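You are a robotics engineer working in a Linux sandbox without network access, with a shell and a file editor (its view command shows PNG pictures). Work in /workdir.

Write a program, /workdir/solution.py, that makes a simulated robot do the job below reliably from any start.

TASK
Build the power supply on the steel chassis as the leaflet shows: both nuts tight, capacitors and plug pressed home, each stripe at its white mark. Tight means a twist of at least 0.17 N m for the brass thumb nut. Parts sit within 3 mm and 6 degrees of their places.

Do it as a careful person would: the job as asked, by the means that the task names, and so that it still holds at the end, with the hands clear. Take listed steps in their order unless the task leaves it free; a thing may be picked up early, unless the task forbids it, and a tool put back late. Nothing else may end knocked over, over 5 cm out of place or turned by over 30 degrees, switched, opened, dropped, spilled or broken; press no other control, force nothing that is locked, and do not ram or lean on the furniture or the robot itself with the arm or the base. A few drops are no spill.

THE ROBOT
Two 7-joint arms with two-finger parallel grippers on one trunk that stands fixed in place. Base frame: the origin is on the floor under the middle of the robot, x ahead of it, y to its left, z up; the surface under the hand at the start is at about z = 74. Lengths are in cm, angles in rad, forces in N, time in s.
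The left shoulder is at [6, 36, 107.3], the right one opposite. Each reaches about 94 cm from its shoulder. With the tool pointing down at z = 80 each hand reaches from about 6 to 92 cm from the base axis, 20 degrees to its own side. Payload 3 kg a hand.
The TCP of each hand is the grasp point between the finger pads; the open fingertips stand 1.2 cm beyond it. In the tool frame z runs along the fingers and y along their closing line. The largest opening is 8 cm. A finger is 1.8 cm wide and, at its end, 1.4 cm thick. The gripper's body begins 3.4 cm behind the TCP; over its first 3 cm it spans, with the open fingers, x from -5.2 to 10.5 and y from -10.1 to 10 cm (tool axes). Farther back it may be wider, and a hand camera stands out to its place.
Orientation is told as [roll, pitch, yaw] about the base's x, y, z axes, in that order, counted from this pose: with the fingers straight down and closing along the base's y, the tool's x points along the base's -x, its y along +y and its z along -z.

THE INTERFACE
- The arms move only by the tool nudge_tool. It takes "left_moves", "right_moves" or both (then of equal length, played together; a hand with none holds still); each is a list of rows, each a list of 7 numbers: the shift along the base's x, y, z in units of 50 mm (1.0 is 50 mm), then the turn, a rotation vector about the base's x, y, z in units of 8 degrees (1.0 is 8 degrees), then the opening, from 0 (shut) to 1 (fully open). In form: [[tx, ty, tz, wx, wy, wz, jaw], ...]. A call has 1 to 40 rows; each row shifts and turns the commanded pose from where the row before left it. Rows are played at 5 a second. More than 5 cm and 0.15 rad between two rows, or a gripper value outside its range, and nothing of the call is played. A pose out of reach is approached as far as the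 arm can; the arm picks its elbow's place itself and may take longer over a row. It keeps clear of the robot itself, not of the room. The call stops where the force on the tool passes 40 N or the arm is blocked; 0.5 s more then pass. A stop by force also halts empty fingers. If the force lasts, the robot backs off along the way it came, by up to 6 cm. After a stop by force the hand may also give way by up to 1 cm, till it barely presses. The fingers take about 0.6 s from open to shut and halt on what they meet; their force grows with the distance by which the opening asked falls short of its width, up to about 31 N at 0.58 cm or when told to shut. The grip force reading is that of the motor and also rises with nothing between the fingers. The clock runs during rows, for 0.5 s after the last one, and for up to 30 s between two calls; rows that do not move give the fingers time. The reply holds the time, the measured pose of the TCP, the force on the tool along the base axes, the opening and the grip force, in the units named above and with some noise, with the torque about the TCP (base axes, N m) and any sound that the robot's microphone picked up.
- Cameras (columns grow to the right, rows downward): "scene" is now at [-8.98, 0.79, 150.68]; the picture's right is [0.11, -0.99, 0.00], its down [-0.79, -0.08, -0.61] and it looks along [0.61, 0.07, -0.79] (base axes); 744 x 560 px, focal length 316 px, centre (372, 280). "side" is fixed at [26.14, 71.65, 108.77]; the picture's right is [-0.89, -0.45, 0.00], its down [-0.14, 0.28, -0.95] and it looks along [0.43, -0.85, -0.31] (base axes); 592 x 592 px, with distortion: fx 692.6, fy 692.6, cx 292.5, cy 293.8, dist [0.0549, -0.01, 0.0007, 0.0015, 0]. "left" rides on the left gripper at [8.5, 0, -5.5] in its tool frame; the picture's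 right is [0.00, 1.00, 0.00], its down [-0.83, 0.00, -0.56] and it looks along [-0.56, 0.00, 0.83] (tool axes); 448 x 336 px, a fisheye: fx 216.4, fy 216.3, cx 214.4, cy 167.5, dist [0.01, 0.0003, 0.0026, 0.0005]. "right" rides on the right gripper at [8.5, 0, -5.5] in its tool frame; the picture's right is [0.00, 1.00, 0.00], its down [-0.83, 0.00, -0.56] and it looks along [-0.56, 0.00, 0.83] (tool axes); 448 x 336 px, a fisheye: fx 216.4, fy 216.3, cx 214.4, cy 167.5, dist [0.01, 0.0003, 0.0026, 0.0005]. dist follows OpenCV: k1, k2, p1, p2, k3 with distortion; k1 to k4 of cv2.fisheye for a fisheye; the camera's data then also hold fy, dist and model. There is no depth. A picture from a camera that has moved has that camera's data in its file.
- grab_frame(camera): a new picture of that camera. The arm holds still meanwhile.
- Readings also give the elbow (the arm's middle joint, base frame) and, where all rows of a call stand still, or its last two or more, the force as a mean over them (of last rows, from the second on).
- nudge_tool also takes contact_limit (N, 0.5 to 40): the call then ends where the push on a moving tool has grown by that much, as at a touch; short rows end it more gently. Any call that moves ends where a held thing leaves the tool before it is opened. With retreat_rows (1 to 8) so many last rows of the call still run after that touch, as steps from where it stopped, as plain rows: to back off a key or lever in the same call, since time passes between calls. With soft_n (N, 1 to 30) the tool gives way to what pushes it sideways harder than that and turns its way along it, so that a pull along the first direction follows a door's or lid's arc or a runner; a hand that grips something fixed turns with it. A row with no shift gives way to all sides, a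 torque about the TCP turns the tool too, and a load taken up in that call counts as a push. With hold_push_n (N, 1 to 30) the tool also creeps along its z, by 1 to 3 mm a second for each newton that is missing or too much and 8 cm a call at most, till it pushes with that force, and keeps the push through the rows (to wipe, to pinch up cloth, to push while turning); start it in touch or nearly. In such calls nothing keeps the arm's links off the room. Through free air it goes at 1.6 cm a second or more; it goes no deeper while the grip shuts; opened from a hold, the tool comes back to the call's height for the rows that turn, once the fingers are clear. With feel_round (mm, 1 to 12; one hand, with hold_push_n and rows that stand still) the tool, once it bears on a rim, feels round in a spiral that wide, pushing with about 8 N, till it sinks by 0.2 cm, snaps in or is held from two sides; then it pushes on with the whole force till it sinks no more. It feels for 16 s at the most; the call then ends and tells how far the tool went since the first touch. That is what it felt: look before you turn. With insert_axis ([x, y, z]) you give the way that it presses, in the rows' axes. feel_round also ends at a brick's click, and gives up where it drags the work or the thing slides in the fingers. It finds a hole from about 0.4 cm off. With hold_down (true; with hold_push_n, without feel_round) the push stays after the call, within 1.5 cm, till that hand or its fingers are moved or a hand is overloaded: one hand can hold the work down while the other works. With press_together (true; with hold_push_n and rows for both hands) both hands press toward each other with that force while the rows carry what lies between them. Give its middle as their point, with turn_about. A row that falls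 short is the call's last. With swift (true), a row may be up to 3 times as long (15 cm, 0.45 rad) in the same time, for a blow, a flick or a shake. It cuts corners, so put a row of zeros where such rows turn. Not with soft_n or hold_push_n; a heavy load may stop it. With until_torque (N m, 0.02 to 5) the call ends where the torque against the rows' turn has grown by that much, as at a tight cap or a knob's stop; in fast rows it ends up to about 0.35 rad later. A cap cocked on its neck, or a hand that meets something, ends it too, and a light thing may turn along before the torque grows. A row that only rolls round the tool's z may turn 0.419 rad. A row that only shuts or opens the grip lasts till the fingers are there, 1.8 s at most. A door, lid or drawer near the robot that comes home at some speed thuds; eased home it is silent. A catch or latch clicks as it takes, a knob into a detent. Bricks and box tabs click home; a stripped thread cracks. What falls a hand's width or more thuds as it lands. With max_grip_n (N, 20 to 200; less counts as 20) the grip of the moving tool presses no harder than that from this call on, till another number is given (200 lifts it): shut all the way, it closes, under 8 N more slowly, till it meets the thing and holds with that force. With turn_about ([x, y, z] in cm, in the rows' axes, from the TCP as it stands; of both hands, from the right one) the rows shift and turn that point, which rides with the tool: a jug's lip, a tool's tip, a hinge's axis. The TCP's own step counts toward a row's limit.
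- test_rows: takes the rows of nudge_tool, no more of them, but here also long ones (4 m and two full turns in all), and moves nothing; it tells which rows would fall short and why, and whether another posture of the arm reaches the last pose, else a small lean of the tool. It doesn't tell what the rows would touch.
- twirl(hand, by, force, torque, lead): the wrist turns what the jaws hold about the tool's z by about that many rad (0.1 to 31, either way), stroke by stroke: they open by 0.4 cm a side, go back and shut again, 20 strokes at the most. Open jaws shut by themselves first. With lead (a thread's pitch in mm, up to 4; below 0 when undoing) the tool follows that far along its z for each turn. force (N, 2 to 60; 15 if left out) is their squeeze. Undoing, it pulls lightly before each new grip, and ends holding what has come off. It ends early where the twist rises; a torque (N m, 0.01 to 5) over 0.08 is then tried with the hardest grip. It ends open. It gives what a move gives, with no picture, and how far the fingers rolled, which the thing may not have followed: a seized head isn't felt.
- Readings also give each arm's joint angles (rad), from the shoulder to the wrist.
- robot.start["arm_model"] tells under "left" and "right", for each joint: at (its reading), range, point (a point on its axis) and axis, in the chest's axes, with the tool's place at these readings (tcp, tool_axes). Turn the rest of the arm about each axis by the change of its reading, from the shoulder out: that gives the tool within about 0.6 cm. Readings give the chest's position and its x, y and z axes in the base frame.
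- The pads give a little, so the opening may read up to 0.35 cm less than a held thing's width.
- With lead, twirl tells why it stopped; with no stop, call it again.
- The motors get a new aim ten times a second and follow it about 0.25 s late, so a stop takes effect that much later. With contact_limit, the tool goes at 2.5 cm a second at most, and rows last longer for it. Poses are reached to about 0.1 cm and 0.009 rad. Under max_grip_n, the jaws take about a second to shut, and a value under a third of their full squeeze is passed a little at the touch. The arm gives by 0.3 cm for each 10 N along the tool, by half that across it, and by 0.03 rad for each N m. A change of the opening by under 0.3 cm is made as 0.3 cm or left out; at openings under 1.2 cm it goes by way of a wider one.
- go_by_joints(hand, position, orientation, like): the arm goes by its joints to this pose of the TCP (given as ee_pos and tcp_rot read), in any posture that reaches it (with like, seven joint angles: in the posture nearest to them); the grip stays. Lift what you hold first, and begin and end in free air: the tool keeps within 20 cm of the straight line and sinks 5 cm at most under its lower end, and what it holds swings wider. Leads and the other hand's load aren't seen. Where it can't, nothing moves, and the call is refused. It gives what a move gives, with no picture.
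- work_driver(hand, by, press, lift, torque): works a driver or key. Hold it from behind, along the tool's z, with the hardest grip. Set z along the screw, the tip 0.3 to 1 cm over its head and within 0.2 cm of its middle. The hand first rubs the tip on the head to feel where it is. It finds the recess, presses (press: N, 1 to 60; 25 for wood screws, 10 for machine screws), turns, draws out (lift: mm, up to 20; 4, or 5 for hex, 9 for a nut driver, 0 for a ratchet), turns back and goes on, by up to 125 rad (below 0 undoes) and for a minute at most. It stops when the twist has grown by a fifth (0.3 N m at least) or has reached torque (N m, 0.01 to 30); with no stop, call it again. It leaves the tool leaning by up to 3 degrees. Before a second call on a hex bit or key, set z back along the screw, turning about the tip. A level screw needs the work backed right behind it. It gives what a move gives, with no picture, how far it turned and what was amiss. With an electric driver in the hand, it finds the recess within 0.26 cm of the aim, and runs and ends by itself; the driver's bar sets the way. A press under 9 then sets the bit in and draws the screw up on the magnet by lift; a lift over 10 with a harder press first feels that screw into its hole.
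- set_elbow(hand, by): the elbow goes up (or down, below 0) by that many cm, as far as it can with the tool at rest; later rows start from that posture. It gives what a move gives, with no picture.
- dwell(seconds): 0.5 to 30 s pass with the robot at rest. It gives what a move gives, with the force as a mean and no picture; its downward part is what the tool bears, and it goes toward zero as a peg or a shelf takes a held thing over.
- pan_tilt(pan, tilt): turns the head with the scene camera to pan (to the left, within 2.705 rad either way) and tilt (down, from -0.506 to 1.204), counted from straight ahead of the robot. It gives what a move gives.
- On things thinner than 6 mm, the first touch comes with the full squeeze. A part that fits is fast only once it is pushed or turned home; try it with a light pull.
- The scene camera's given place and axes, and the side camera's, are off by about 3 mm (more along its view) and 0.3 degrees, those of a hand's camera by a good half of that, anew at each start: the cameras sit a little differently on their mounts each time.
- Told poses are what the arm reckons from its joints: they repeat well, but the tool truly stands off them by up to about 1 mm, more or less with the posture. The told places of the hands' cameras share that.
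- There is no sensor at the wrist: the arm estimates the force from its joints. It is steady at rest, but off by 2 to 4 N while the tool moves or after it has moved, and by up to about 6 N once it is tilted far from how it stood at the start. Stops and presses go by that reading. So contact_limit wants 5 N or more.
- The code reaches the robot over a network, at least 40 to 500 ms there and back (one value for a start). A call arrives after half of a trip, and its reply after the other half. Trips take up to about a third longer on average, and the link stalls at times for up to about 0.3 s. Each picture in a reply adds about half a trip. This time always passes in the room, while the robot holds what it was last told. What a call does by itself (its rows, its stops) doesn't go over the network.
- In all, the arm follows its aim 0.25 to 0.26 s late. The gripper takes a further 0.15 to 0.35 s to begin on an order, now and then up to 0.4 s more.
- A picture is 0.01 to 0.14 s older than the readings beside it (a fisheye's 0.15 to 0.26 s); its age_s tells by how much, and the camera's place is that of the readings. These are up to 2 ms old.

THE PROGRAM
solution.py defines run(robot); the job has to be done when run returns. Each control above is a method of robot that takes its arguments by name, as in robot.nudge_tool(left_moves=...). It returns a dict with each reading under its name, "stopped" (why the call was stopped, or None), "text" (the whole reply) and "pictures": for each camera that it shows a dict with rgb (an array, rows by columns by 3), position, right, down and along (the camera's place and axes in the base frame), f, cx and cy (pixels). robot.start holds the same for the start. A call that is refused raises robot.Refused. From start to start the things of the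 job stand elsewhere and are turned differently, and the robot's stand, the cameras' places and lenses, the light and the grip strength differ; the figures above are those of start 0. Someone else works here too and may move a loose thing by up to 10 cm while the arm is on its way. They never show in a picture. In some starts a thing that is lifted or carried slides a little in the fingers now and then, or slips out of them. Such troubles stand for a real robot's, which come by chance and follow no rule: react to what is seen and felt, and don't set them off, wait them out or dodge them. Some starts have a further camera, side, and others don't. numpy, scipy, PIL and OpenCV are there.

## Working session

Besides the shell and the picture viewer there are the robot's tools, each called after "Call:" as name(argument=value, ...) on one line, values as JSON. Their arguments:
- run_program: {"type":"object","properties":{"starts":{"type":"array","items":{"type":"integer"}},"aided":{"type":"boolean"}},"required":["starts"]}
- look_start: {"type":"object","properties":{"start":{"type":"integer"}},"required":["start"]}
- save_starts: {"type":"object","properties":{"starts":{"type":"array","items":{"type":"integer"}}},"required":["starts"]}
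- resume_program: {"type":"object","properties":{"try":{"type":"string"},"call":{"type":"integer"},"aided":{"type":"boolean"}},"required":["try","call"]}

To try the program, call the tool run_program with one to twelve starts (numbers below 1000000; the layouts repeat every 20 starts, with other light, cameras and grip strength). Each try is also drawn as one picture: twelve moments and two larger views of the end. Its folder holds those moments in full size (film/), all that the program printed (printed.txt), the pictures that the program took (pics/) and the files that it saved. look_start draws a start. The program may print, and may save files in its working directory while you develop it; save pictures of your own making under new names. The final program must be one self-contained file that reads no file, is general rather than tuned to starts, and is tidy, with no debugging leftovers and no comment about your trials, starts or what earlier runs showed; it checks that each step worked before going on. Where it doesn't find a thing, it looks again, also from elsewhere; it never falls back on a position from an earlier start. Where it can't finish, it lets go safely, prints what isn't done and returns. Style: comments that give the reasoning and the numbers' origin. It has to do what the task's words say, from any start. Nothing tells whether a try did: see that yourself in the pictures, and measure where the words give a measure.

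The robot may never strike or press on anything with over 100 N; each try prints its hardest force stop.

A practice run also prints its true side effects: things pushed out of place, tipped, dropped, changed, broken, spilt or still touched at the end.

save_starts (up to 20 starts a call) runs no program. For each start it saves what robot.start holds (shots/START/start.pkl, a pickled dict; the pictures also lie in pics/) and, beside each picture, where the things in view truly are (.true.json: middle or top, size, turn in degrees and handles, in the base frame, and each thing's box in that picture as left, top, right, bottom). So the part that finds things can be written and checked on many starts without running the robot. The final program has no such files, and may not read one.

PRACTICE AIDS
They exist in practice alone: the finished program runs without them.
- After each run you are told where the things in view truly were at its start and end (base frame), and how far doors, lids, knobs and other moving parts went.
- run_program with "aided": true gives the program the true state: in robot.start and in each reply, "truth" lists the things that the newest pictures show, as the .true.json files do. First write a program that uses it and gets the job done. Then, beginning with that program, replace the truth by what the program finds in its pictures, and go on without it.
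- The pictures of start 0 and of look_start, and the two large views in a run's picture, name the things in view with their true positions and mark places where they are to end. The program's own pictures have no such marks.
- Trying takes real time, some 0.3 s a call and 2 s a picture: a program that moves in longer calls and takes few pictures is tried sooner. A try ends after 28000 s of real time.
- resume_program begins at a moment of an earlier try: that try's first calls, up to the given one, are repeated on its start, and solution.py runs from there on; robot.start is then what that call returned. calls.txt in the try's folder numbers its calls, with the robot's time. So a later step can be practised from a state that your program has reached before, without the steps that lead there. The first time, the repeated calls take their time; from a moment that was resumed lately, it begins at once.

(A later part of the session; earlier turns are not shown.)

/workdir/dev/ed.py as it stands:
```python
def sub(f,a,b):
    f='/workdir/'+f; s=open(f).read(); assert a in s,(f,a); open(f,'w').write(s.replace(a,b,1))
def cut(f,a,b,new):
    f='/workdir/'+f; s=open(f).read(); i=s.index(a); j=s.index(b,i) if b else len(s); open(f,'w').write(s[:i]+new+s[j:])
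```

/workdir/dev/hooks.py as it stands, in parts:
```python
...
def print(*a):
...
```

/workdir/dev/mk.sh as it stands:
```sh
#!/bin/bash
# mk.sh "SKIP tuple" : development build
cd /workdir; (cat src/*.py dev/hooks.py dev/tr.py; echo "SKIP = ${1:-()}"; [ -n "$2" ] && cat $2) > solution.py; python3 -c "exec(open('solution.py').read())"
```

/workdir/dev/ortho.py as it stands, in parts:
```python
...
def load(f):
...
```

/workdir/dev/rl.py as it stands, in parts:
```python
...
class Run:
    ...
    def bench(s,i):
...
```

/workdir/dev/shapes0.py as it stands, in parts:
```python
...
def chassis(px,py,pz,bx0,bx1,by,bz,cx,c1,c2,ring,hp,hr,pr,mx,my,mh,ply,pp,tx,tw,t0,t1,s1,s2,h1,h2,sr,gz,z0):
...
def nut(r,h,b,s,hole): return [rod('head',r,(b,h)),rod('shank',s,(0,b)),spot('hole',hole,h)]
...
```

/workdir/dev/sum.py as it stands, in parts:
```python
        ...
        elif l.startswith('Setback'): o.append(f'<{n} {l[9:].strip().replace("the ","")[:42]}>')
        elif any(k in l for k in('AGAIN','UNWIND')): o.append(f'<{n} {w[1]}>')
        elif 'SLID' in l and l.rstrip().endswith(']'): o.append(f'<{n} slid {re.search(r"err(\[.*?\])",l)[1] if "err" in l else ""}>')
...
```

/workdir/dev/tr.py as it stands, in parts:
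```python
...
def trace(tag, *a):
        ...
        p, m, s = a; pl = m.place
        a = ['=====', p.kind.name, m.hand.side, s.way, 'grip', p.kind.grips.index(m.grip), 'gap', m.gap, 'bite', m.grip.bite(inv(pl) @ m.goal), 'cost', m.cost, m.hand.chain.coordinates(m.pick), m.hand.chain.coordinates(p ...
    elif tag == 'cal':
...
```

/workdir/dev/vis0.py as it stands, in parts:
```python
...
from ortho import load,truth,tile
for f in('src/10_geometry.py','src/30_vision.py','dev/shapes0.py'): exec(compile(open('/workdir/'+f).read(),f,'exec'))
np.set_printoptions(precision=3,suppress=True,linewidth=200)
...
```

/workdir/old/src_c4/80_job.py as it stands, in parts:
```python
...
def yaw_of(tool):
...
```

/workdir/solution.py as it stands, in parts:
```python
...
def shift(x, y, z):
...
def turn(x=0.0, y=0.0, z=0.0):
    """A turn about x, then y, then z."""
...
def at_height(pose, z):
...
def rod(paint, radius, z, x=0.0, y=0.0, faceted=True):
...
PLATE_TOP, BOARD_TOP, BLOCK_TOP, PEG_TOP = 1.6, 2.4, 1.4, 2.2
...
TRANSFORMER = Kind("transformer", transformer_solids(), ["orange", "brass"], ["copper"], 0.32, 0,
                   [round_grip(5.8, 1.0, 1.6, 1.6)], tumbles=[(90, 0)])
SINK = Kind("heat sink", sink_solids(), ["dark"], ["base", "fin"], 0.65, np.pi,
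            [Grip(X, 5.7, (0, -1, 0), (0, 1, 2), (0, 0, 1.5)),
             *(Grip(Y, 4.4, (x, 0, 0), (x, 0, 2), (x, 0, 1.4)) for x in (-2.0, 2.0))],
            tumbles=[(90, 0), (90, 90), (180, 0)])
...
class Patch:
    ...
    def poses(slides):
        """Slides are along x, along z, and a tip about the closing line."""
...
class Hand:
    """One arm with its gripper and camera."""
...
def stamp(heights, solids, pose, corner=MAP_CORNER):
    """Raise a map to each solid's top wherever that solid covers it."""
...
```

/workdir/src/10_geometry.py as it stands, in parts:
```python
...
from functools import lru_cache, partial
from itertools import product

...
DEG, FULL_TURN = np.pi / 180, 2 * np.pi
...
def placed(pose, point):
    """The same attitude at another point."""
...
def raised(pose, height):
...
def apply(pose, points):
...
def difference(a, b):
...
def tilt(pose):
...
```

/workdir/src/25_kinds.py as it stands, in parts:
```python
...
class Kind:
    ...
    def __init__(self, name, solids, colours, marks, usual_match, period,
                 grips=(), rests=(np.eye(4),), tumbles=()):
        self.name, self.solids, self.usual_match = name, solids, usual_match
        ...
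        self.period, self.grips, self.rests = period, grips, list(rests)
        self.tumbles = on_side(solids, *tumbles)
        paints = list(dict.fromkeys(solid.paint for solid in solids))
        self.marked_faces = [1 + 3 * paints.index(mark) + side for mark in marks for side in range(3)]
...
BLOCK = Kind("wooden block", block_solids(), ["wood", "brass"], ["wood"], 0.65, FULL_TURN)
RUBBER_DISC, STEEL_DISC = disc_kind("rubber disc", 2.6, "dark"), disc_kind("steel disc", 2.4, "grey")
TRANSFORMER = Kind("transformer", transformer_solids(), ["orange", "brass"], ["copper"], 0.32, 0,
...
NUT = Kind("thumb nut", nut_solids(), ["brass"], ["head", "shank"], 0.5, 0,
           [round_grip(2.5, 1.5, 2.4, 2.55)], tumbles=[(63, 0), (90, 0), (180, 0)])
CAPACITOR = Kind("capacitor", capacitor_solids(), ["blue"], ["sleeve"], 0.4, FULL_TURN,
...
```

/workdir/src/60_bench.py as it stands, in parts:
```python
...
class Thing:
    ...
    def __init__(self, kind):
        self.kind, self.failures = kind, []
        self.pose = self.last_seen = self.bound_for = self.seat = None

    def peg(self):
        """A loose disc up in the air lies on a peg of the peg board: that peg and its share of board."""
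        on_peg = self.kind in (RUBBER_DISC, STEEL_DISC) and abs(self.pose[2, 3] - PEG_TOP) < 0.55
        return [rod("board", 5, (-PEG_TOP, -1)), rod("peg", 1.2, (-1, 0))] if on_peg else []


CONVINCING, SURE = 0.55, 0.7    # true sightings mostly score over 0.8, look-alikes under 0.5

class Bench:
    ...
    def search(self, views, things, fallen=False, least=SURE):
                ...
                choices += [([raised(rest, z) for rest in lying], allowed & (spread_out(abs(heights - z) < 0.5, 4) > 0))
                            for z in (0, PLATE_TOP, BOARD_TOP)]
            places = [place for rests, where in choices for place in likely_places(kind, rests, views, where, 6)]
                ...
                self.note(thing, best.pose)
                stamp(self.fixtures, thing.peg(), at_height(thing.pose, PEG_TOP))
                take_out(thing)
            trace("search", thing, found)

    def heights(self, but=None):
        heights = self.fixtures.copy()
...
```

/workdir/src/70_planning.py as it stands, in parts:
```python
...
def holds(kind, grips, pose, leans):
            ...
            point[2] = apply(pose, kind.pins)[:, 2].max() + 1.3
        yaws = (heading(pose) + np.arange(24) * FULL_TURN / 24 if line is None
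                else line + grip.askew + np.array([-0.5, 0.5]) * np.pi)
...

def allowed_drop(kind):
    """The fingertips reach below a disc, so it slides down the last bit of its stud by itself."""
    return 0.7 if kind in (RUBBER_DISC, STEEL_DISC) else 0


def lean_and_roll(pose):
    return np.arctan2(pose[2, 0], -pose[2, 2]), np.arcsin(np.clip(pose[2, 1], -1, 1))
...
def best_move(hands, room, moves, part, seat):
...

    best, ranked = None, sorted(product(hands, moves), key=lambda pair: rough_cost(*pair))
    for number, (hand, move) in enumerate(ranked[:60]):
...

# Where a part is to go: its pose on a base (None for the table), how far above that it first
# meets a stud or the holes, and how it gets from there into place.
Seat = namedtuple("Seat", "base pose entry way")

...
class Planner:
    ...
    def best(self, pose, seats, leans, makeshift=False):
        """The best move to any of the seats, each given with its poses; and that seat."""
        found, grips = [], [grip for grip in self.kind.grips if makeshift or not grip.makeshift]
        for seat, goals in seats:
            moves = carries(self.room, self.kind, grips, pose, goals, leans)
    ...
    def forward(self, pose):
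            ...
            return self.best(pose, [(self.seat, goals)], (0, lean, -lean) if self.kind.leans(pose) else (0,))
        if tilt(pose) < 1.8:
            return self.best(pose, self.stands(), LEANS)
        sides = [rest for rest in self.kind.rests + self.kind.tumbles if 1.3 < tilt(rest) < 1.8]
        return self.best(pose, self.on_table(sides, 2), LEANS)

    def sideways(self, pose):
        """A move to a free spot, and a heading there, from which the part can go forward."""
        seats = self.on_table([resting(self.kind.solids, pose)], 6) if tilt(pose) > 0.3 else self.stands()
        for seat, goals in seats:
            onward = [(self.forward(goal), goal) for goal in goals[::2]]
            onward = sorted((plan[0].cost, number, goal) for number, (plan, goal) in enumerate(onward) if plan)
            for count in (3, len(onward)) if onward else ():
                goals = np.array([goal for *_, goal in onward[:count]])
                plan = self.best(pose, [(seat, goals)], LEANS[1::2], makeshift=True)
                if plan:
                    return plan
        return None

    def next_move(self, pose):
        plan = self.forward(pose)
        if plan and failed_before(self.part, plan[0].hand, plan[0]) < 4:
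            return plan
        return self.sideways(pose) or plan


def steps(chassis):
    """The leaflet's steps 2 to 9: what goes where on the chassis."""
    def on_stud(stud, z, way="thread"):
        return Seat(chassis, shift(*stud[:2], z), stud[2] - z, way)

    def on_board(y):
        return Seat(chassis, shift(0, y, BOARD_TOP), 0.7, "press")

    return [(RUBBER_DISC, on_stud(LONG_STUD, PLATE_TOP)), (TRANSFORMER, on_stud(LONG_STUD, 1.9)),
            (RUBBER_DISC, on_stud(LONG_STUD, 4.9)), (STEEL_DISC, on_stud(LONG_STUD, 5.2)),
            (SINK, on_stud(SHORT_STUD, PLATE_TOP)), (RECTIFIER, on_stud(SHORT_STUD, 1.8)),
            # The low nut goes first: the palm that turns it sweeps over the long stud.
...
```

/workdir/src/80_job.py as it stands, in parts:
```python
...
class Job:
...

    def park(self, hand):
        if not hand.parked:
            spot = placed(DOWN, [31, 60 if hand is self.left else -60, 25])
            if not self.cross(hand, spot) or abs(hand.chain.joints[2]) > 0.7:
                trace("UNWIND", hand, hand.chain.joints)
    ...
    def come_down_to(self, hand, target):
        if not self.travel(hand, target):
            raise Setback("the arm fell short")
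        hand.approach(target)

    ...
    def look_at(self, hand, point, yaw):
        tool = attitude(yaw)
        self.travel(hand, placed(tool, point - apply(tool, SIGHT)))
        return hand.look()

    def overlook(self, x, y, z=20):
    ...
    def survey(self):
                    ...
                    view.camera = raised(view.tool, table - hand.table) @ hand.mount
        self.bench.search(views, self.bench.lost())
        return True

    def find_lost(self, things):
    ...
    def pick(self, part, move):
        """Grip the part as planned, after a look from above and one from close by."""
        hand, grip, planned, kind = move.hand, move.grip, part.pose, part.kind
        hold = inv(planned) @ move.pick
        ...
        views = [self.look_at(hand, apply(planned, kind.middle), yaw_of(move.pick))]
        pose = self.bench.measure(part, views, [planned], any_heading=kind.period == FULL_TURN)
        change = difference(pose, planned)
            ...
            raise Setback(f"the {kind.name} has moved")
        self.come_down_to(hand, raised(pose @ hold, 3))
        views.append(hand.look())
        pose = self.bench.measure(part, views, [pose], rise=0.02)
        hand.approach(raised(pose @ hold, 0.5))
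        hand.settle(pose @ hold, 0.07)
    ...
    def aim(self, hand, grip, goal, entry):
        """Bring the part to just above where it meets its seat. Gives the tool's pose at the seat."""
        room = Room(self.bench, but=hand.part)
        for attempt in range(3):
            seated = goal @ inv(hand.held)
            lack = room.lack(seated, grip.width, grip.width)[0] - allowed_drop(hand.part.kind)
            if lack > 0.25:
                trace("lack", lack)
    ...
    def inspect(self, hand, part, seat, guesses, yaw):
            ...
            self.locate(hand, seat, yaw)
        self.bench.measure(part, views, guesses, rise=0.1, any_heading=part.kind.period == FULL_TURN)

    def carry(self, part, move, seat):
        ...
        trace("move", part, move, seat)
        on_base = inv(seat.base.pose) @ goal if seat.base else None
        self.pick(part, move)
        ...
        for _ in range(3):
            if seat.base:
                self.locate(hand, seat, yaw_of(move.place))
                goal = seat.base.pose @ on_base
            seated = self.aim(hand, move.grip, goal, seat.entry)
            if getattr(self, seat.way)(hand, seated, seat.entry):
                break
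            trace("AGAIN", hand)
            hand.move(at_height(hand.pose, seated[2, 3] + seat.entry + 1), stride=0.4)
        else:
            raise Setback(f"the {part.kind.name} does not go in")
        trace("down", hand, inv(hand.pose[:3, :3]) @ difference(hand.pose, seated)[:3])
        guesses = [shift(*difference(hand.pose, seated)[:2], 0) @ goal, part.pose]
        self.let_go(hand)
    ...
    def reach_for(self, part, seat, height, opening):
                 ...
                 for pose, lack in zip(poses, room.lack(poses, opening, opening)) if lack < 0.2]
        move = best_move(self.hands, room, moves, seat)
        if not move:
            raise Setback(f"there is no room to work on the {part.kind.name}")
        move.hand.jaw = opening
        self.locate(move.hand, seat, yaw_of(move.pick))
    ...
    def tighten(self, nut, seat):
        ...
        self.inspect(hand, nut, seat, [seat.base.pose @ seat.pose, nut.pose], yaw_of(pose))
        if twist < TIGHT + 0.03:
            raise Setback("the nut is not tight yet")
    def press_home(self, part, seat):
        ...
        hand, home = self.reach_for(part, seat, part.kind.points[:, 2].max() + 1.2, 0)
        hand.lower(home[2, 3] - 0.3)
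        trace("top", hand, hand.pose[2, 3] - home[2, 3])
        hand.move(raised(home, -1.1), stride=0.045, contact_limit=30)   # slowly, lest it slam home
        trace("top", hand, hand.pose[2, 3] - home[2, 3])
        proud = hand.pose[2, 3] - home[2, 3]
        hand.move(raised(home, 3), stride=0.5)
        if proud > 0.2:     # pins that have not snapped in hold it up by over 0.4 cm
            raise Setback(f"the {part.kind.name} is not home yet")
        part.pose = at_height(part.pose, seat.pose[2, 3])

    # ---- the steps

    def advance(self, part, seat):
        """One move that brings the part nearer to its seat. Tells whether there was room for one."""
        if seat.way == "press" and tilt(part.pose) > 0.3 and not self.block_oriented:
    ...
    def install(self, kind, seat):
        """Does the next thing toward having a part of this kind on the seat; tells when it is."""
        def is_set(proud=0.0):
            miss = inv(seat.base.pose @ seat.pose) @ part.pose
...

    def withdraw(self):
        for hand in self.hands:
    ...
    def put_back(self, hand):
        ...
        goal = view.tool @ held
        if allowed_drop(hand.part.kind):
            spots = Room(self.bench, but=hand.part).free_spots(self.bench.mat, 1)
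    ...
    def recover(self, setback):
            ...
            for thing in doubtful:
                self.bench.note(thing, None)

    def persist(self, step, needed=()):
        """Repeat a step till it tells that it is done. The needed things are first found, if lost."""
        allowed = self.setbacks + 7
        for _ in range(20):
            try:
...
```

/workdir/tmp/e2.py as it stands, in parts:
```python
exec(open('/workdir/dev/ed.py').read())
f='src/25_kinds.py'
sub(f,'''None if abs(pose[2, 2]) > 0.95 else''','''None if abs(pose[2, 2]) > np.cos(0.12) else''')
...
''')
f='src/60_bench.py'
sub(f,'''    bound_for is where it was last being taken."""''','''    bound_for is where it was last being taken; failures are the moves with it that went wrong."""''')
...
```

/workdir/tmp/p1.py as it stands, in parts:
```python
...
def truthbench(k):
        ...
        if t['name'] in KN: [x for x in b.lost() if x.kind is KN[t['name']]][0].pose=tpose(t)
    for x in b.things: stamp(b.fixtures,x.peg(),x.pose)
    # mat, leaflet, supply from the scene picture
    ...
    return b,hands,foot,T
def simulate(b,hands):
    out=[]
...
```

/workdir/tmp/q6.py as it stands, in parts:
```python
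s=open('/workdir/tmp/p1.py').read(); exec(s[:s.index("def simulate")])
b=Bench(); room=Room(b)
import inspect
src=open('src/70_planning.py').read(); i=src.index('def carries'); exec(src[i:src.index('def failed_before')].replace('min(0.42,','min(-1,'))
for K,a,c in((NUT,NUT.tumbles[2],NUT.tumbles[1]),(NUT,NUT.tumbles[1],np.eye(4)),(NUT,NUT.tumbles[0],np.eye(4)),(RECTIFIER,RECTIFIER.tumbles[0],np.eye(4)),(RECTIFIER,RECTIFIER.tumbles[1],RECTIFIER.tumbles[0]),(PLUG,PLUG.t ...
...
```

```bash
cd /workdir && python3 - <<'E'
import json,glob
for k in (0,3):
  seen=set()
  for f in glob.glob(f'shots/{k}/pics/*scene*.true.json'):
    for t in json.load(open(f))['things']:
        if t['name'] in('peg board',): print(t)
        elif 'disc' in t['name']: print(t['name'],t['centre'])
E
cat > tmp/e3.py <<'E'
exec(open('/workdir/dev/ed.py').read())
f='src/25_kinds.py'
sub(f,'''grips=(), rests=(np.eye(4),), tumbles=()):''','''grips=(), rests=(np.eye(4),), tumbles=(), upturned_grips=()):''')
sub(f,'''        self.tumbles = on_side(solids, *tumbles)
''','''        self.tumbles, self.upturned_grips = on_side(solids, *tumbles), upturned_grips or grips
''')
sub(f,'''tumbles=[(63, 0), (90, 0), (180, 0)])''','''tumbles=[(63, 0), (90, 0), (180, 0)],
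           upturned_grips=[round_grip(1.02, 0.1, 1.3, -0.2)])''')
sub(f,'''RUBBER_DISC, STEEL_DISC = disc''','''RUBBER_DISC, STEEL_DISC = DISCS = disc''')
f='src/70_planning.py'
cut(f,'def allowed_drop','def lean_and_roll','''def allowed_drop(kind):
    """The fingertips may reach below a flat part, which then sinks the last bit by itself."""
    return 0.7 if kind in DISCS else 0.4 if kind is RECTIFIER else 0


''')
sub(f,'''        found, grips = [], [grip for grip in self.kind.grips if makeshift or not grip.makeshift]
''','''        grips = self.kind.upturned_grips if tilt(pose) > 2.3 else self.kind.grips
        found, grips = [], [grip for grip in grips if makeshift or not grip.makeshift]
''')
cut(f,'''        if tilt(pose) < 1.8:
''','''def steps(''','''        if tilt(pose) < 1.8:
            return self.best(pose, self.stands(), LEANS)
        sides = [[rest for rest in rests if 1.3 < tilt(rest) < 1.8] for rests in (self.kind.rests, self.kind.tumbles)]
        return self.best(pose, self.on_table(sides[0] or sides[1], 3), LEANS)

    def overturn(self, pose):
        """A part that cannot be righted from one side gets onto the other by way of its top."""
        tops = [rest for rest in self.kind.tumbles if tilt(rest) > 3 and 1.3 < tilt(pose) < 1.8]
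        return self.best(pose, self.on_table(tops, 3), LEANS)

    def sideways(self, pose, then):
        """A move to a free spot, and a heading there, from which then() finds a move."""
        rest = resting(self.kind.solids, pose)
        if self.kind.leans(pose):
            rest = max([np.eye(4), *self.kind.rests, *self.kind.tumbles], key=lambda rest: rest[2, :3] @ pose[2, :3])
        for seat, goals in self.on_table([rest], 6) if tilt(rest) > 0.3 else self.stands():
            onward = [(then(goal), goal) for goal in goals[::2]]
            onward = sorted((plan[0].cost, number, goal) for number, (plan, goal) in enumerate(onward) if plan)
            for count in (3, len(onward)) if onward else ():
                goals = np.array([goal for *_, goal in onward[:count]])
                plan = self.best(pose, [(seat, goals)], LEANS[1::2], makeshift=True)
                if plan:
                    return plan
        return None

    def next_move(self, pose):
        plan = self.forward(pose)
        if plan and failed_before(self.part, plan[0].hand, plan[0]) < 4:
            return plan
        plan = self.sideways(pose, self.forward) or plan
        if plan or any(rest[2, :3] @ pose[2, :3] > 0.9 for rest in self.kind.rests):
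            return plan
        return self.overturn(pose) or self.sideways(pose, self.overturn)


''')
sub('src/60_bench.py','self.kind in (RUBBER_DISC, STEEL_DISC)','self.kind in DISCS')

f='src/80_job.py'
sub(f,'''            raise Setback("the arm fell short")
        hand.approach(target)''','''            raise OutOfReach()
        hand.approach(target)''')
sub(f,'''        self.travel(hand, placed(tool, point - apply(tool, SIGHT)))
        return hand.look()
''','''        tool = placed(tool, point - apply(tool, SIGHT))
        if not self.travel(hand, tool) and apart(hand.pose, tool) > 7:
            raise OutOfReach()
        return hand.look()
''')
sub(f,''', [planned], any_heading=kind.period == FULL_TURN)''',''', [planned])''')
sub(f,'''        views.append(hand.look())
        pose = self.bench.measure(part, views, [pose], rise=0.02)
''','''        views.append(hand.look())
        pose = unmoved(self.bench.measure(part, views, [pose], rise=0.02))
''')
cut(f,'''        pose = self.bench.measure(part, views, [planned])''','''        self.come_down_to(hand, raised(pose @ hold, 3))''','''        pose = unmoved(self.bench.measure(part, views, [planned]))
''')
sub(f,'''        hand, grip, planned, kind = move.hand''','''        def unmoved(pose):
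            change = difference(pose, planned)
            if norm(change[:2]) > 0.8 or norm(change[3:]) > 0.2:
                raise Setback(f"the {kind.name} has moved")
            return pose

        hand, grip, planned, kind = move.hand''')
sub(f,'''        room = Room(self.bench, but=hand.part)
        for attempt''','''        room = Room(self.bench, but=hand.part, margin=-0.25)
        for attempt''')
sub(f,'if lack > 0.25:','if lack > 0:')
sub(f,'''        self.bench.measure(part, views, guesses, rise=0.1, any_heading=part.kind.period == FULL_TURN)''','''        self.bench.measure(part, views, guesses, rise=0.1, tip=0.03 * (seat.way == "press"))''')
cut(f,'''        on_base = inv(seat.base.pose)''','''            seated = self.aim(''','''        if seat.base:
            on_base = inv(seat.base.pose) @ goal
            hand.jaw = FULL_OPENING
            self.locate(hand, seat, yaw_of(move.place))
        self.pick(part, move)
        part.bound_for = goal
        for attempt in range(3):
            if seat.base:
                if attempt:
                    self.locate(hand, seat, yaw_of(move.place))
                goal = seat.base.pose @ on_base
''')
sub(f,'''best_move(self.hands, room, moves, seat)
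        if not move:
            raise Setback(f"there is no room to work on the {part.kind.name}")
''','''best_move(self.hands, room, moves, part, seat)
        if not move:
            raise Setback(f"there is no room to work on the {part.kind.name}")
        part.failures.append(move)      # should this have to be done again, then another way
''')
cut(f,'''        hand.lower(home[2, 3] - 0.3)''','''    # ---- the steps''','''        hand.lower(home[2, 3] - 0.3)
        trace("top", hand, hand.pose[2, 3] - home[2, 3])
        if hand.pose[2, 3] < home[2, 3] + seat.entry + 0.1:
            hand.move(raised(home, -1.1), stride=0.045, contact_limit=30)   # slowly, lest it slam home
        trace("top", hand, hand.pose[2, 3] - home[2, 3])
        proud = hand.pose[2, 3] - home[2, 3]
        hand.move(raised(home, 3), stride=0.5)
        if proud > 0.2:     # pins that have not snapped in hold it up by over 0.4 cm
            part.misfit = proud > 0.5 and part.pressed
            part.pressed = True
            self.bench.note(part, None)
            raise Setback(f"the {part.kind.name} is not home yet")

''')
sub(f,'''        if twist < TIGHT + 0.03:''','''        if twist < TIGHT + 0.03 or nut.pose[2, 3] > seat.pose[2, 3] + 0.25:''')
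sub(f,'''        if plan:
            self.carry(part, *plan)
''','''        if plan:
            part.failures.append(plan[0])
            self.carry(part, *plan)
            part.failures.pop()
            part.misfit = part.pressed = False
''')
cut(f,'''        def is_set(proud=0.0):''','''    def withdraw''','''        goal = seat.base.pose @ seat.pose
        part = min((thing for thing in self.bench.loose() if thing.kind is kind),
                   key=lambda thing: (tilt(thing.pose) > 0.3, apart(thing.pose, goal)))
        miss = inv(goal) @ part.pose
        askew = max(abs(wrap(heading(miss), kind.period)) if kind.period else 0, tilt(miss))
        if norm(miss[:3, 3]) < 1.5: trace("seated?", miss[:3, 3], askew / DEG)
        # What is yet to be made fast stands higher, and its thread or its pins will still align it.
        make_fast = {"screw": self.tighten, "press": self.press_home}.get(seat.way)
        allowed = (0.6, 0.3 + seat.entry, 20 * DEG) if make_fast else (0.3, 0.3, 5 * DEG)
        if part.misfit or np.greater((norm(miss[:2, 3]), abs(miss[2, 3]), askew), allowed).any():
            if not self.advance(part, seat):
                self.bench.note(part, None)
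                raise Setback(f"there is no room to grip the {kind.name}")
            return False
        if make_fast:
            make_fast(part, seat)
        part.seat, part.pose = seat.pose, seat.base.pose @ seat.pose
        return True

''')
sub(f,'''        if allowed_drop(hand.part.kind):''','''        if hand.part.kind in DISCS:''')
sub(f,'''                self.bench.note(thing, None)

    def persist''','''                self.bench.note(thing, None)
            if isinstance(setback, OutOfReach):
                with suppress(Setback, self.robot.Refused):
                    self.park(hand, unwind=True)

    def persist''')
sub(f,'def park(self, hand):','def park(self, hand, unwind=False):')
sub(f,'''if not self.cross(hand, spot) or abs''','''if not self.cross(hand, spot) or unwind or abs''')
sub('src/60_bench.py','''        self.kind, self.failures = kind, []
''','''        self.kind, self.failures = kind, []
        self.pressed = self.misfit = False
''')
sub('dev/tr.py','p.kind.grips.index(m.grip)','[*p.kind.grips, m.grip].index(m.grip)')
E
python3 tmp/e3.py; (timeout 560 python3 tmp/p5.py 1 all 0 2 4 & timeout 560 python3 tmp/p5.py 2 all 11 13 18; wait);  python3 -c "
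import cv2,numpy as np
a,b=cv2.imread('tmp/m1.png'),cv2.imread('tmp/m2.png'); w=max(a.shape[1],b.shape[1]); cv2.imwrite('tmp/m.png',np.vstack([np.pad(x,((0,0),(0,w-x.shape[1]),(0,0))) for x in(a,b)]))"
```

```text
rubber disc [48.7, 24.7, 76.3]
rubber disc [55.7, 25.1, 76.3]
steel disc [62.7, 25.5, 76.3]
{'name': 'peg board', 'centre': [55.7, 25.1, 75.3], 'size': [7.0, 21.0, 2.6], 'yaw': -87.0, 'tilt': 0, 'foot_top_z': [74.0, 76.6], 'box': [304, 237, 335, 288]}
rubber disc [41.5, 25.4, 76.3]
rubber disc [47.8, 28.5, 76.3]
steel disc [54.0, 31.6, 76.3]
{'name': 'peg board', 'centre': [47.8, 28.5, 75.3], 'size': [7.0, 21.0, 2.6], 'yaw': -64.0, 'tilt': 0, 'foot_top_z': [74.0, 76.6], 'box': [269, 238, 309, 294]}
cap180:ls=1 cap90:ls=10 cap90:s=1 hea0:lt=1 hea0:t=2 hea180:lllt=1 hea90:lt=2 plu180:llls=1 plu90:lllls=1 plu90:llls=1 plu90:lls=1 plu90:ls=2 rec0:t=1 rec180:lllt=2 rec90:llt=2 rec90:lt=1 rub0:FAIL=1 rub0:t=11 ste0:FAIL=1 ste0:t=4 thu0:s=3 thu180:FAIL=1 thu180:lllls=1 thu180:llls=1 thu180:lls=2 thu63:ls=3 thu90:ls=1 tra0:t=5 tra90:lt=1
cap180:lls=1 cap180:ls=3 cap90:ls=7 cap90:s=1 hea0:t=2 hea90:llt=1 hea90:lt=3 plu90:FAIL=2 plu90:ls=4 rec0:t=2 rec180:lllt=2 rec180:llt=1 rec90:lt=1 rub0:FAIL=3 rub0:t=8 ste0:FAIL=1 ste0:t=3 thu0:s=3 thu180:lllls=2 thu180:llls=1 thu180:lls=2 thu63:ls=2 thu90:FAIL=1 thu90:lls=1 tra0:t=1 tra90:llt=2 tra90:lt=3
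```

View /workdir/tmp/m.png

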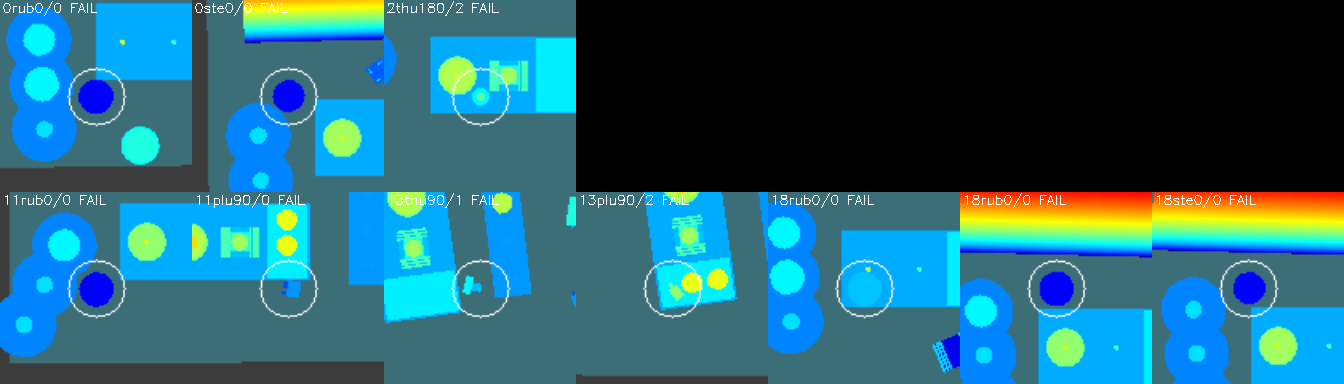

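```bash
cd /workdir && cat > tmp/e4.py <<'E'
exec(open('/workdir/dev/ed.py').read())
f='src/60_bench.py'
cut(f,'    def peg(self):','CONVINCING, SURE','''    def peg(self):
        """A loose disc up in the air lies on a peg of the peg board: that peg and its share of board."""
        on_peg = self.kind in DISCS and abs(self.pose[2, 3] - PEG_TOP) < 0.55 and self.bound_for is None
        return [rod("board", 3.5, (-PEG_TOP, -1)), rod("peg", 1.2, (-1, 0))] if on_peg else []


''')
sub(f,'''                stamp(self.fixtures, thing.peg(), at_height(thing.pose, PEG_TOP))
''','')
sub(f,'''    def heights(self, but=None):''','''    def map_peg_board(self):
        """Each disc that was found on its peg tells a square of the board, in line with the others."""
        discs = [thing for thing in self.known() if thing.peg()]
        for disc in discs:
            x, y, *_ = max((difference(other.pose, disc.pose)[:2] for other in discs), key=norm)
            pose = shift(*disc.pose[:2, 3], PEG_TOP) @ turn(z=np.arctan2(y, x))
            board, peg = disc.peg()
            stamp(self.fixtures, [board._replace(round=False), peg], pose)

    def heights(self, but=None):''')
sub(f,'x, y, *_ = max','x, y = max')
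sub(f,'for z in (0, PLATE_TOP, BOARD_TOP)]','for z in (0, PLATE_TOP, BOARD_TOP, 4, 5.2)]')
sub('src/80_job.py','''        self.bench.search(views, self.bench.lost())
''','''        self.bench.search(views, self.bench.lost())
        self.bench.map_peg_board()
''')
sub('src/70_planning.py','''np.arange(24) * FULL_TURN / 24 if''','''np.arange(0, FULL_TURN - 0.01, 0.5 / max(grip.width, 2)) if''')
E
python3 tmp/e4.py; cat > dev/drop.py <<'E'
# dev: let each part fall once
_play = Hand.play; RNG = np.random.default_rng(); DROPPED = set()
def play(self, poses, **options):
    if self.part and id(self.part) not in DROPPED and self.part.kind.name[:3] in DROP and not options and apart(poses[-1], self.pose) > 5:
        DROPPED.add(id(self.part)); far = apart(poses[-1], self.pose) * RNG.uniform(0.1, 1)
        k = min(next(i for i, p in enumerate(poses) if apart(p, self.pose) >= far), 37)
        way = [self.pose, *poses[:k + 1], *poses[k + 1:k + 2], poses[min(k + 1, len(poses) - 1)]]
        rows = [[*(difference(b, a) / self.ROW_UNITS).round(5).tolist(), (self.opening + 0.7) / 8 * (i >= k - 1)] for i, (a, b) in enumerate(zip(way, way[1:]))]
        self.read(self.robot.nudge_tool(**{f"{self.side}_moves": rows})); print(f'#{SPY.n} DROP', self.part.kind.name)
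        return _play(self, [self.pose] * 4)
    return _play(self, poses, **options)
Hand.play = play
_persist = Job.persist
def persist(self, step, needed=()):
    ok = _persist(self, step, needed)
    if not ok and getattr(step, 'func', None) == self.install:
        bad = self.bench.lost() or [t for t in self.bench.loose() if t.kind is step.args[0]][:1]
        print('GIVEUP', [t.kind.name for t in bad])
        if self.bench.chassis in bad or step.args[0] in (RUBBER_DISC, TRANSFORMER, SINK): return False
        for t in bad: self.bench.things.remove(t)
        return True
    return ok
Job.persist = persist
DROP = 'rub tra ste hea rec thu cap plu'
E
sed -i "s/elif any(k in l for k in('AGAIN','UNWIND'))/elif any(k in l for k in('AGAIN','UNWIND','DROP','GIVEUP'))/; s/\[:900\]/[:int(__import__('os').environ.get('N',900))]/" dev/sum.py; dev/mk.sh "()" dev/drop.py && sed -i 's/allowed = self.setbacks + 7/allowed = self.setbacks + 4/' solution.py; timeout 500 bash tmp/pall.sh | cut -c1-330 | grep -c FAIL; grep -c . tmp/pa.txt tmp/pb.txt
```

```text
1
tmp/pa.txt:10
tmp/pb.txt:10
```

```bash
cd /workdir && grep -h FAIL tmp/pa.txt tmp/pb.txt | cut -c1-600; sed -n 32,50p tmp/p1.py
```

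```text
4 thu:FAIL plu:RlLs[-35, 55] cap:Rl[30, 30]Rs[55, -35] 69
            for h in hands: h.parked=h is not m.hand
            le=[round(lean_and_roll(x)[0]/DEG) for x in (m.pick,place)]
            o+=m.hand.side[0].upper()+(s.way[0] if s is not seat else '')+(f'{le}' if any(le) else '')+(f"g{kind.grips.index(m.grip)}" if m.grip.makeshift else "")+(f'b{m.grip.bite(H):.1f}' if m.grip.bite(H)<.55 else '')+('n' if m.gap<.5 else '')
            part.pose=m.goal
            if s is seat: break
        if not prep: part.seat=seat.pose; part.pose=b.chassis.pose@seat.pose
        if len(o)>5: out.append(o)
    return out
if __name__=='__main__':
  ims=[]
  for k in map(int,sys.argv[2:]):
    b,hands,foot,T=truthbench(k); ims.append(hmap(b)); t0=time.time()
    print(k,*simulate(b,hands),round(time.time()-t0))
  tile(ims,5,f'tmp/m{sys.argv[1]}.png')
```

```bash
cd /workdir && sed -i 's/    for x in b.things: stamp(b.fixtures,x.peg(),x.pose)/    b.map_peg_board()/' tmp/p1.py && cat > tmp/q7.py <<'E'
s=open('/workdir/tmp/p1.py').read(); exec(s[:s.index("def simulate")])
b,hands,foot,T=truthbench(4); S=steps(b.chassis)
for n,(kind,seat) in enumerate(S[:8]):
    p=[t for t in b.of_kind(kind) if t.seat is None][0]
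    if n>5:
        P=Planner(b,hands,p,seat); mv=carries(P.room,NUT,NUT.grips,p.pose,ways_round(b.chassis.pose@seat.pose,0),(0,)); t=time.time()
        print(p.pose[:3,3],len(mv),P.forward(p.pose) is not None,time.time()-t)
        for h in hands:
            print(h.side,'pick',sorted({round(h.chain.coordinates(m.pick)[3],1) for m in mv[::7] if strain(h,P.room,[m.pick])<99}))
            print(h.side,'place',sorted({round(h.chain.coordinates(m.place)[3],1) for m in mv[::7] if strain(h,P.room,[m.place])<99}))
    p.seat=seat.pose; p.pose=b.chassis.pose@seat.pose
E
python3 tmp/q7.py | sed 's/np.float64//g; s/[()]//g'
```

```text
[36.2 -7.4  0. ] 768 True 0.8880939483642578
left pick [-4.7, -4.5, -4.4, -4.2, -4.0, -3.8, -3.6, -3.4, -3.2, -3.0, -2.8, -2.6, -2.4, -2.2, -2.0, -1.8, -1.6, -1.4, -1.2, -1.0, -0.8, -0.6, -0.4, -0.2, 0.0, 0.2, 0.4, 0.6]
left place [-4.4, -4.3, -4.2, -4.1, -4.0, -3.9, -3.8, -3.7, -3.6, -3.5, -3.4, -3.3, -3.2, -3.1, -3.0, -2.9, -2.8, -2.7, -2.6, -2.5, -2.4, -2.3, -2.2, -2.1, -2.0, -1.9, -1.8, -1.7, -1.6, -1.5, -1.4, -1.3, -1.2, -1.1, -1.0, -0.9, -0.8, -0.7, -0.6, -0.5, -0.4, -0.3, -0.2, -0.1, 0.0, 0.1, 0.2, 0.3, 0.4, 0.5, 0.6, 0.7, 0.8, 0.9, 1.0, 1.1]
right pick [-0.8, -0.6, -0.4, -0.2, 0.0, 0.2, 0.4, 0.6, 0.8, 1.0, 1.2, 1.4, 1.6, 1.8, 1.9, 2.1, 2.3, 2.5, 2.7, 2.9, 3.1, 3.3, 3.5, 3.7, 3.9, 4.1, 4.3]
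right place [-1.1, -1.0, -0.9, -0.8, -0.7, -0.6, -0.5, -0.4, -0.3, -0.2, -0.1, 0.0, 0.1, 0.2, 0.3, 0.4, 0.5, 0.6, 0.7, 0.8, 0.9, 1.0, 1.1, 1.2, 1.3, 1.4, 1.5, 1.6, 1.7, 1.8, 1.9, 2.0, 2.1, 2.2, 2.3, 2.4, 2.5, 2.6, 2.7, 2.8, 2.9, 3.0, 3.1, 3.2, 3.3, 3.4, 3.5, 3.6, 3.7, 3.8, 3.9, 4.0, 4.1, 4.2, 4.3, 4.4]
[ 29.6 -20.4   0. ] 768 False 0.9493238925933838
left pick [-4.9, -4.7, -4.5, -4.3, -4.1, -3.9, -3.7, -3.5, -3.3, -3.1, -2.9, -2.7, -2.5, -2.3, -2.1, -1.9, -1.7, -1.5, -1.3, -1.1, -0.9, -0.7, -0.5, -0.4, -0.2, -0.0, 0.2, 0.4]
left place [-4.6, -4.5, -4.4, -4.3, -4.2, -4.1, -4.0, -3.9, -3.8, -3.7, -3.6, -3.5, -3.4, -3.3, -3.2, -3.1, -3.0, -2.9, -2.8, -2.7, -2.6, -2.5, -2.4, -2.3, -2.2, -2.1, -2.0, -1.9, -1.8, -1.7, -1.6, -1.5, -1.4, -1.3, -1.2, -1.1, -1.0, -0.9, -0.8, -0.7, -0.6, -0.5, -0.4, -0.3, -0.2, -0.1, 0.0, 0.1, 0.2, 0.3, 0.4, 0.5, 0.6, 0.7, 0.8, 0.9]
right pick []
right place [-1.2, -1.1, -1.0, -0.9, -0.8, -0.7, -0.6, -0.5, -0.4, -0.3, -0.2, -0.1, 0.0, 0.1, 0.2, 0.3, 0.4, 0.5, 0.6, 0.7, 0.8, 0.9, 1.0, 1.1, 1.2, 1.3, 1.4, 1.5, 1.6, 1.7, 1.8, 1.9, 2.0, 2.1, 2.2, 2.3, 2.4, 2.5, 2.6, 2.7, 2.8, 2.9, 3.0, 3.1, 3.2, 3.3, 3.4, 3.5, 3.6, 3.7, 3.8, 3.9, 4.0, 4.1]
```

```bash
cd /workdir && cat > tmp/e5.py <<'E'
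exec(open('/workdir/dev/ed.py').read())
cut('src/70_planning.py','''    best, ranked = None, sorted(''','''

# Where a part is to go''','''    def within_reach(hand):
        """The roughly best moves that the hand can make; the farther down, the more are skipped."""
        ranked = sorted(moves, key=partial(rough_cost, hand))
        for rank in np.unique(np.geomspace(8, 7 + len(moves), 40).round()) - 8 if moves else ():
            move = ranked[int(rank)]
            cost = strain(hand, room, [raised(move.pick, 5), move.pick, raised(move.place, 5), move.place])
            if cost < np.inf:
                yield move._replace(cost=rough_cost(hand, move) + cost / 2, hand=hand)

    return min((move for hand in hands for move in islice(within_reach(hand), 4)),
               key=lambda move: move.cost, default=None)
''')
sub('src/10_geometry.py','from itertools import product','from itertools import islice, product')
E
python3 tmp/e5.py; timeout 570 bash tmp/pall.sh | cut -c1-200;  dev/mk.sh "()" dev/drop.py && sed -i 's/allowed = self.setbacks + 7/allowed = self.setbacks + 4/' solution.py
```

```text
0 rec:Llg7L cap:RlRs+ cap:Rl[-10,-10]g5Rs+b0.4 22
1 plu:Rlg2b0.5Ls+b0.5 cap:RlRs+ 16
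2 plu:Ls- cap:RlRs+ cap:Rlg1Rs+ 19
3 plu:LlLs- cap:Rl[10,10]g1Rs+ 16
4 plu:Ll[10,10]Ls- cap:Rl[30,30]Rs+ 15
5 cap:RlRs+ cap:RlRs+ 23
6 plu:Ls+b0.5 11
7 cap:Rs+ cap:RlRs+ 16
8 plu:Rlg2b0.5Ls- 11
9 plu:Ls- cap:RlRs+ cap:Rl[30,30]Rs+ 17
10 plu:Rlg2b0.5Ls+b0.5 cap:RlRs+ 18
11 plu:Rlg2b0.5Ls+b0.5 cap:RlRs+ cap:RlRs+ 22
12 plu:RlLs+b0.5 cap:Rlg1Ls+ 14
13 plu:Rl[10,10]Ls+b0.5 cap:Rl[10,10]g1Rs+ 16
14 cap:RlRs+ cap:Rl[10,10]Rs+ 20
15 plu:Ls- cap:RlLs+ cap:Rlg1Rs+ 18
16 plu:Ls+b0.5 8
17 plu:Ls- cap:RlRs- cap:RlRs- 15
18 cap:Rl[20,20]Rs+ cap:Rl[-10,-10]Rs+ 17
19 plu:Llg2b0.5Ls- cap:Rlg1Rs+ cap:Rlg6Rs+ 23
```

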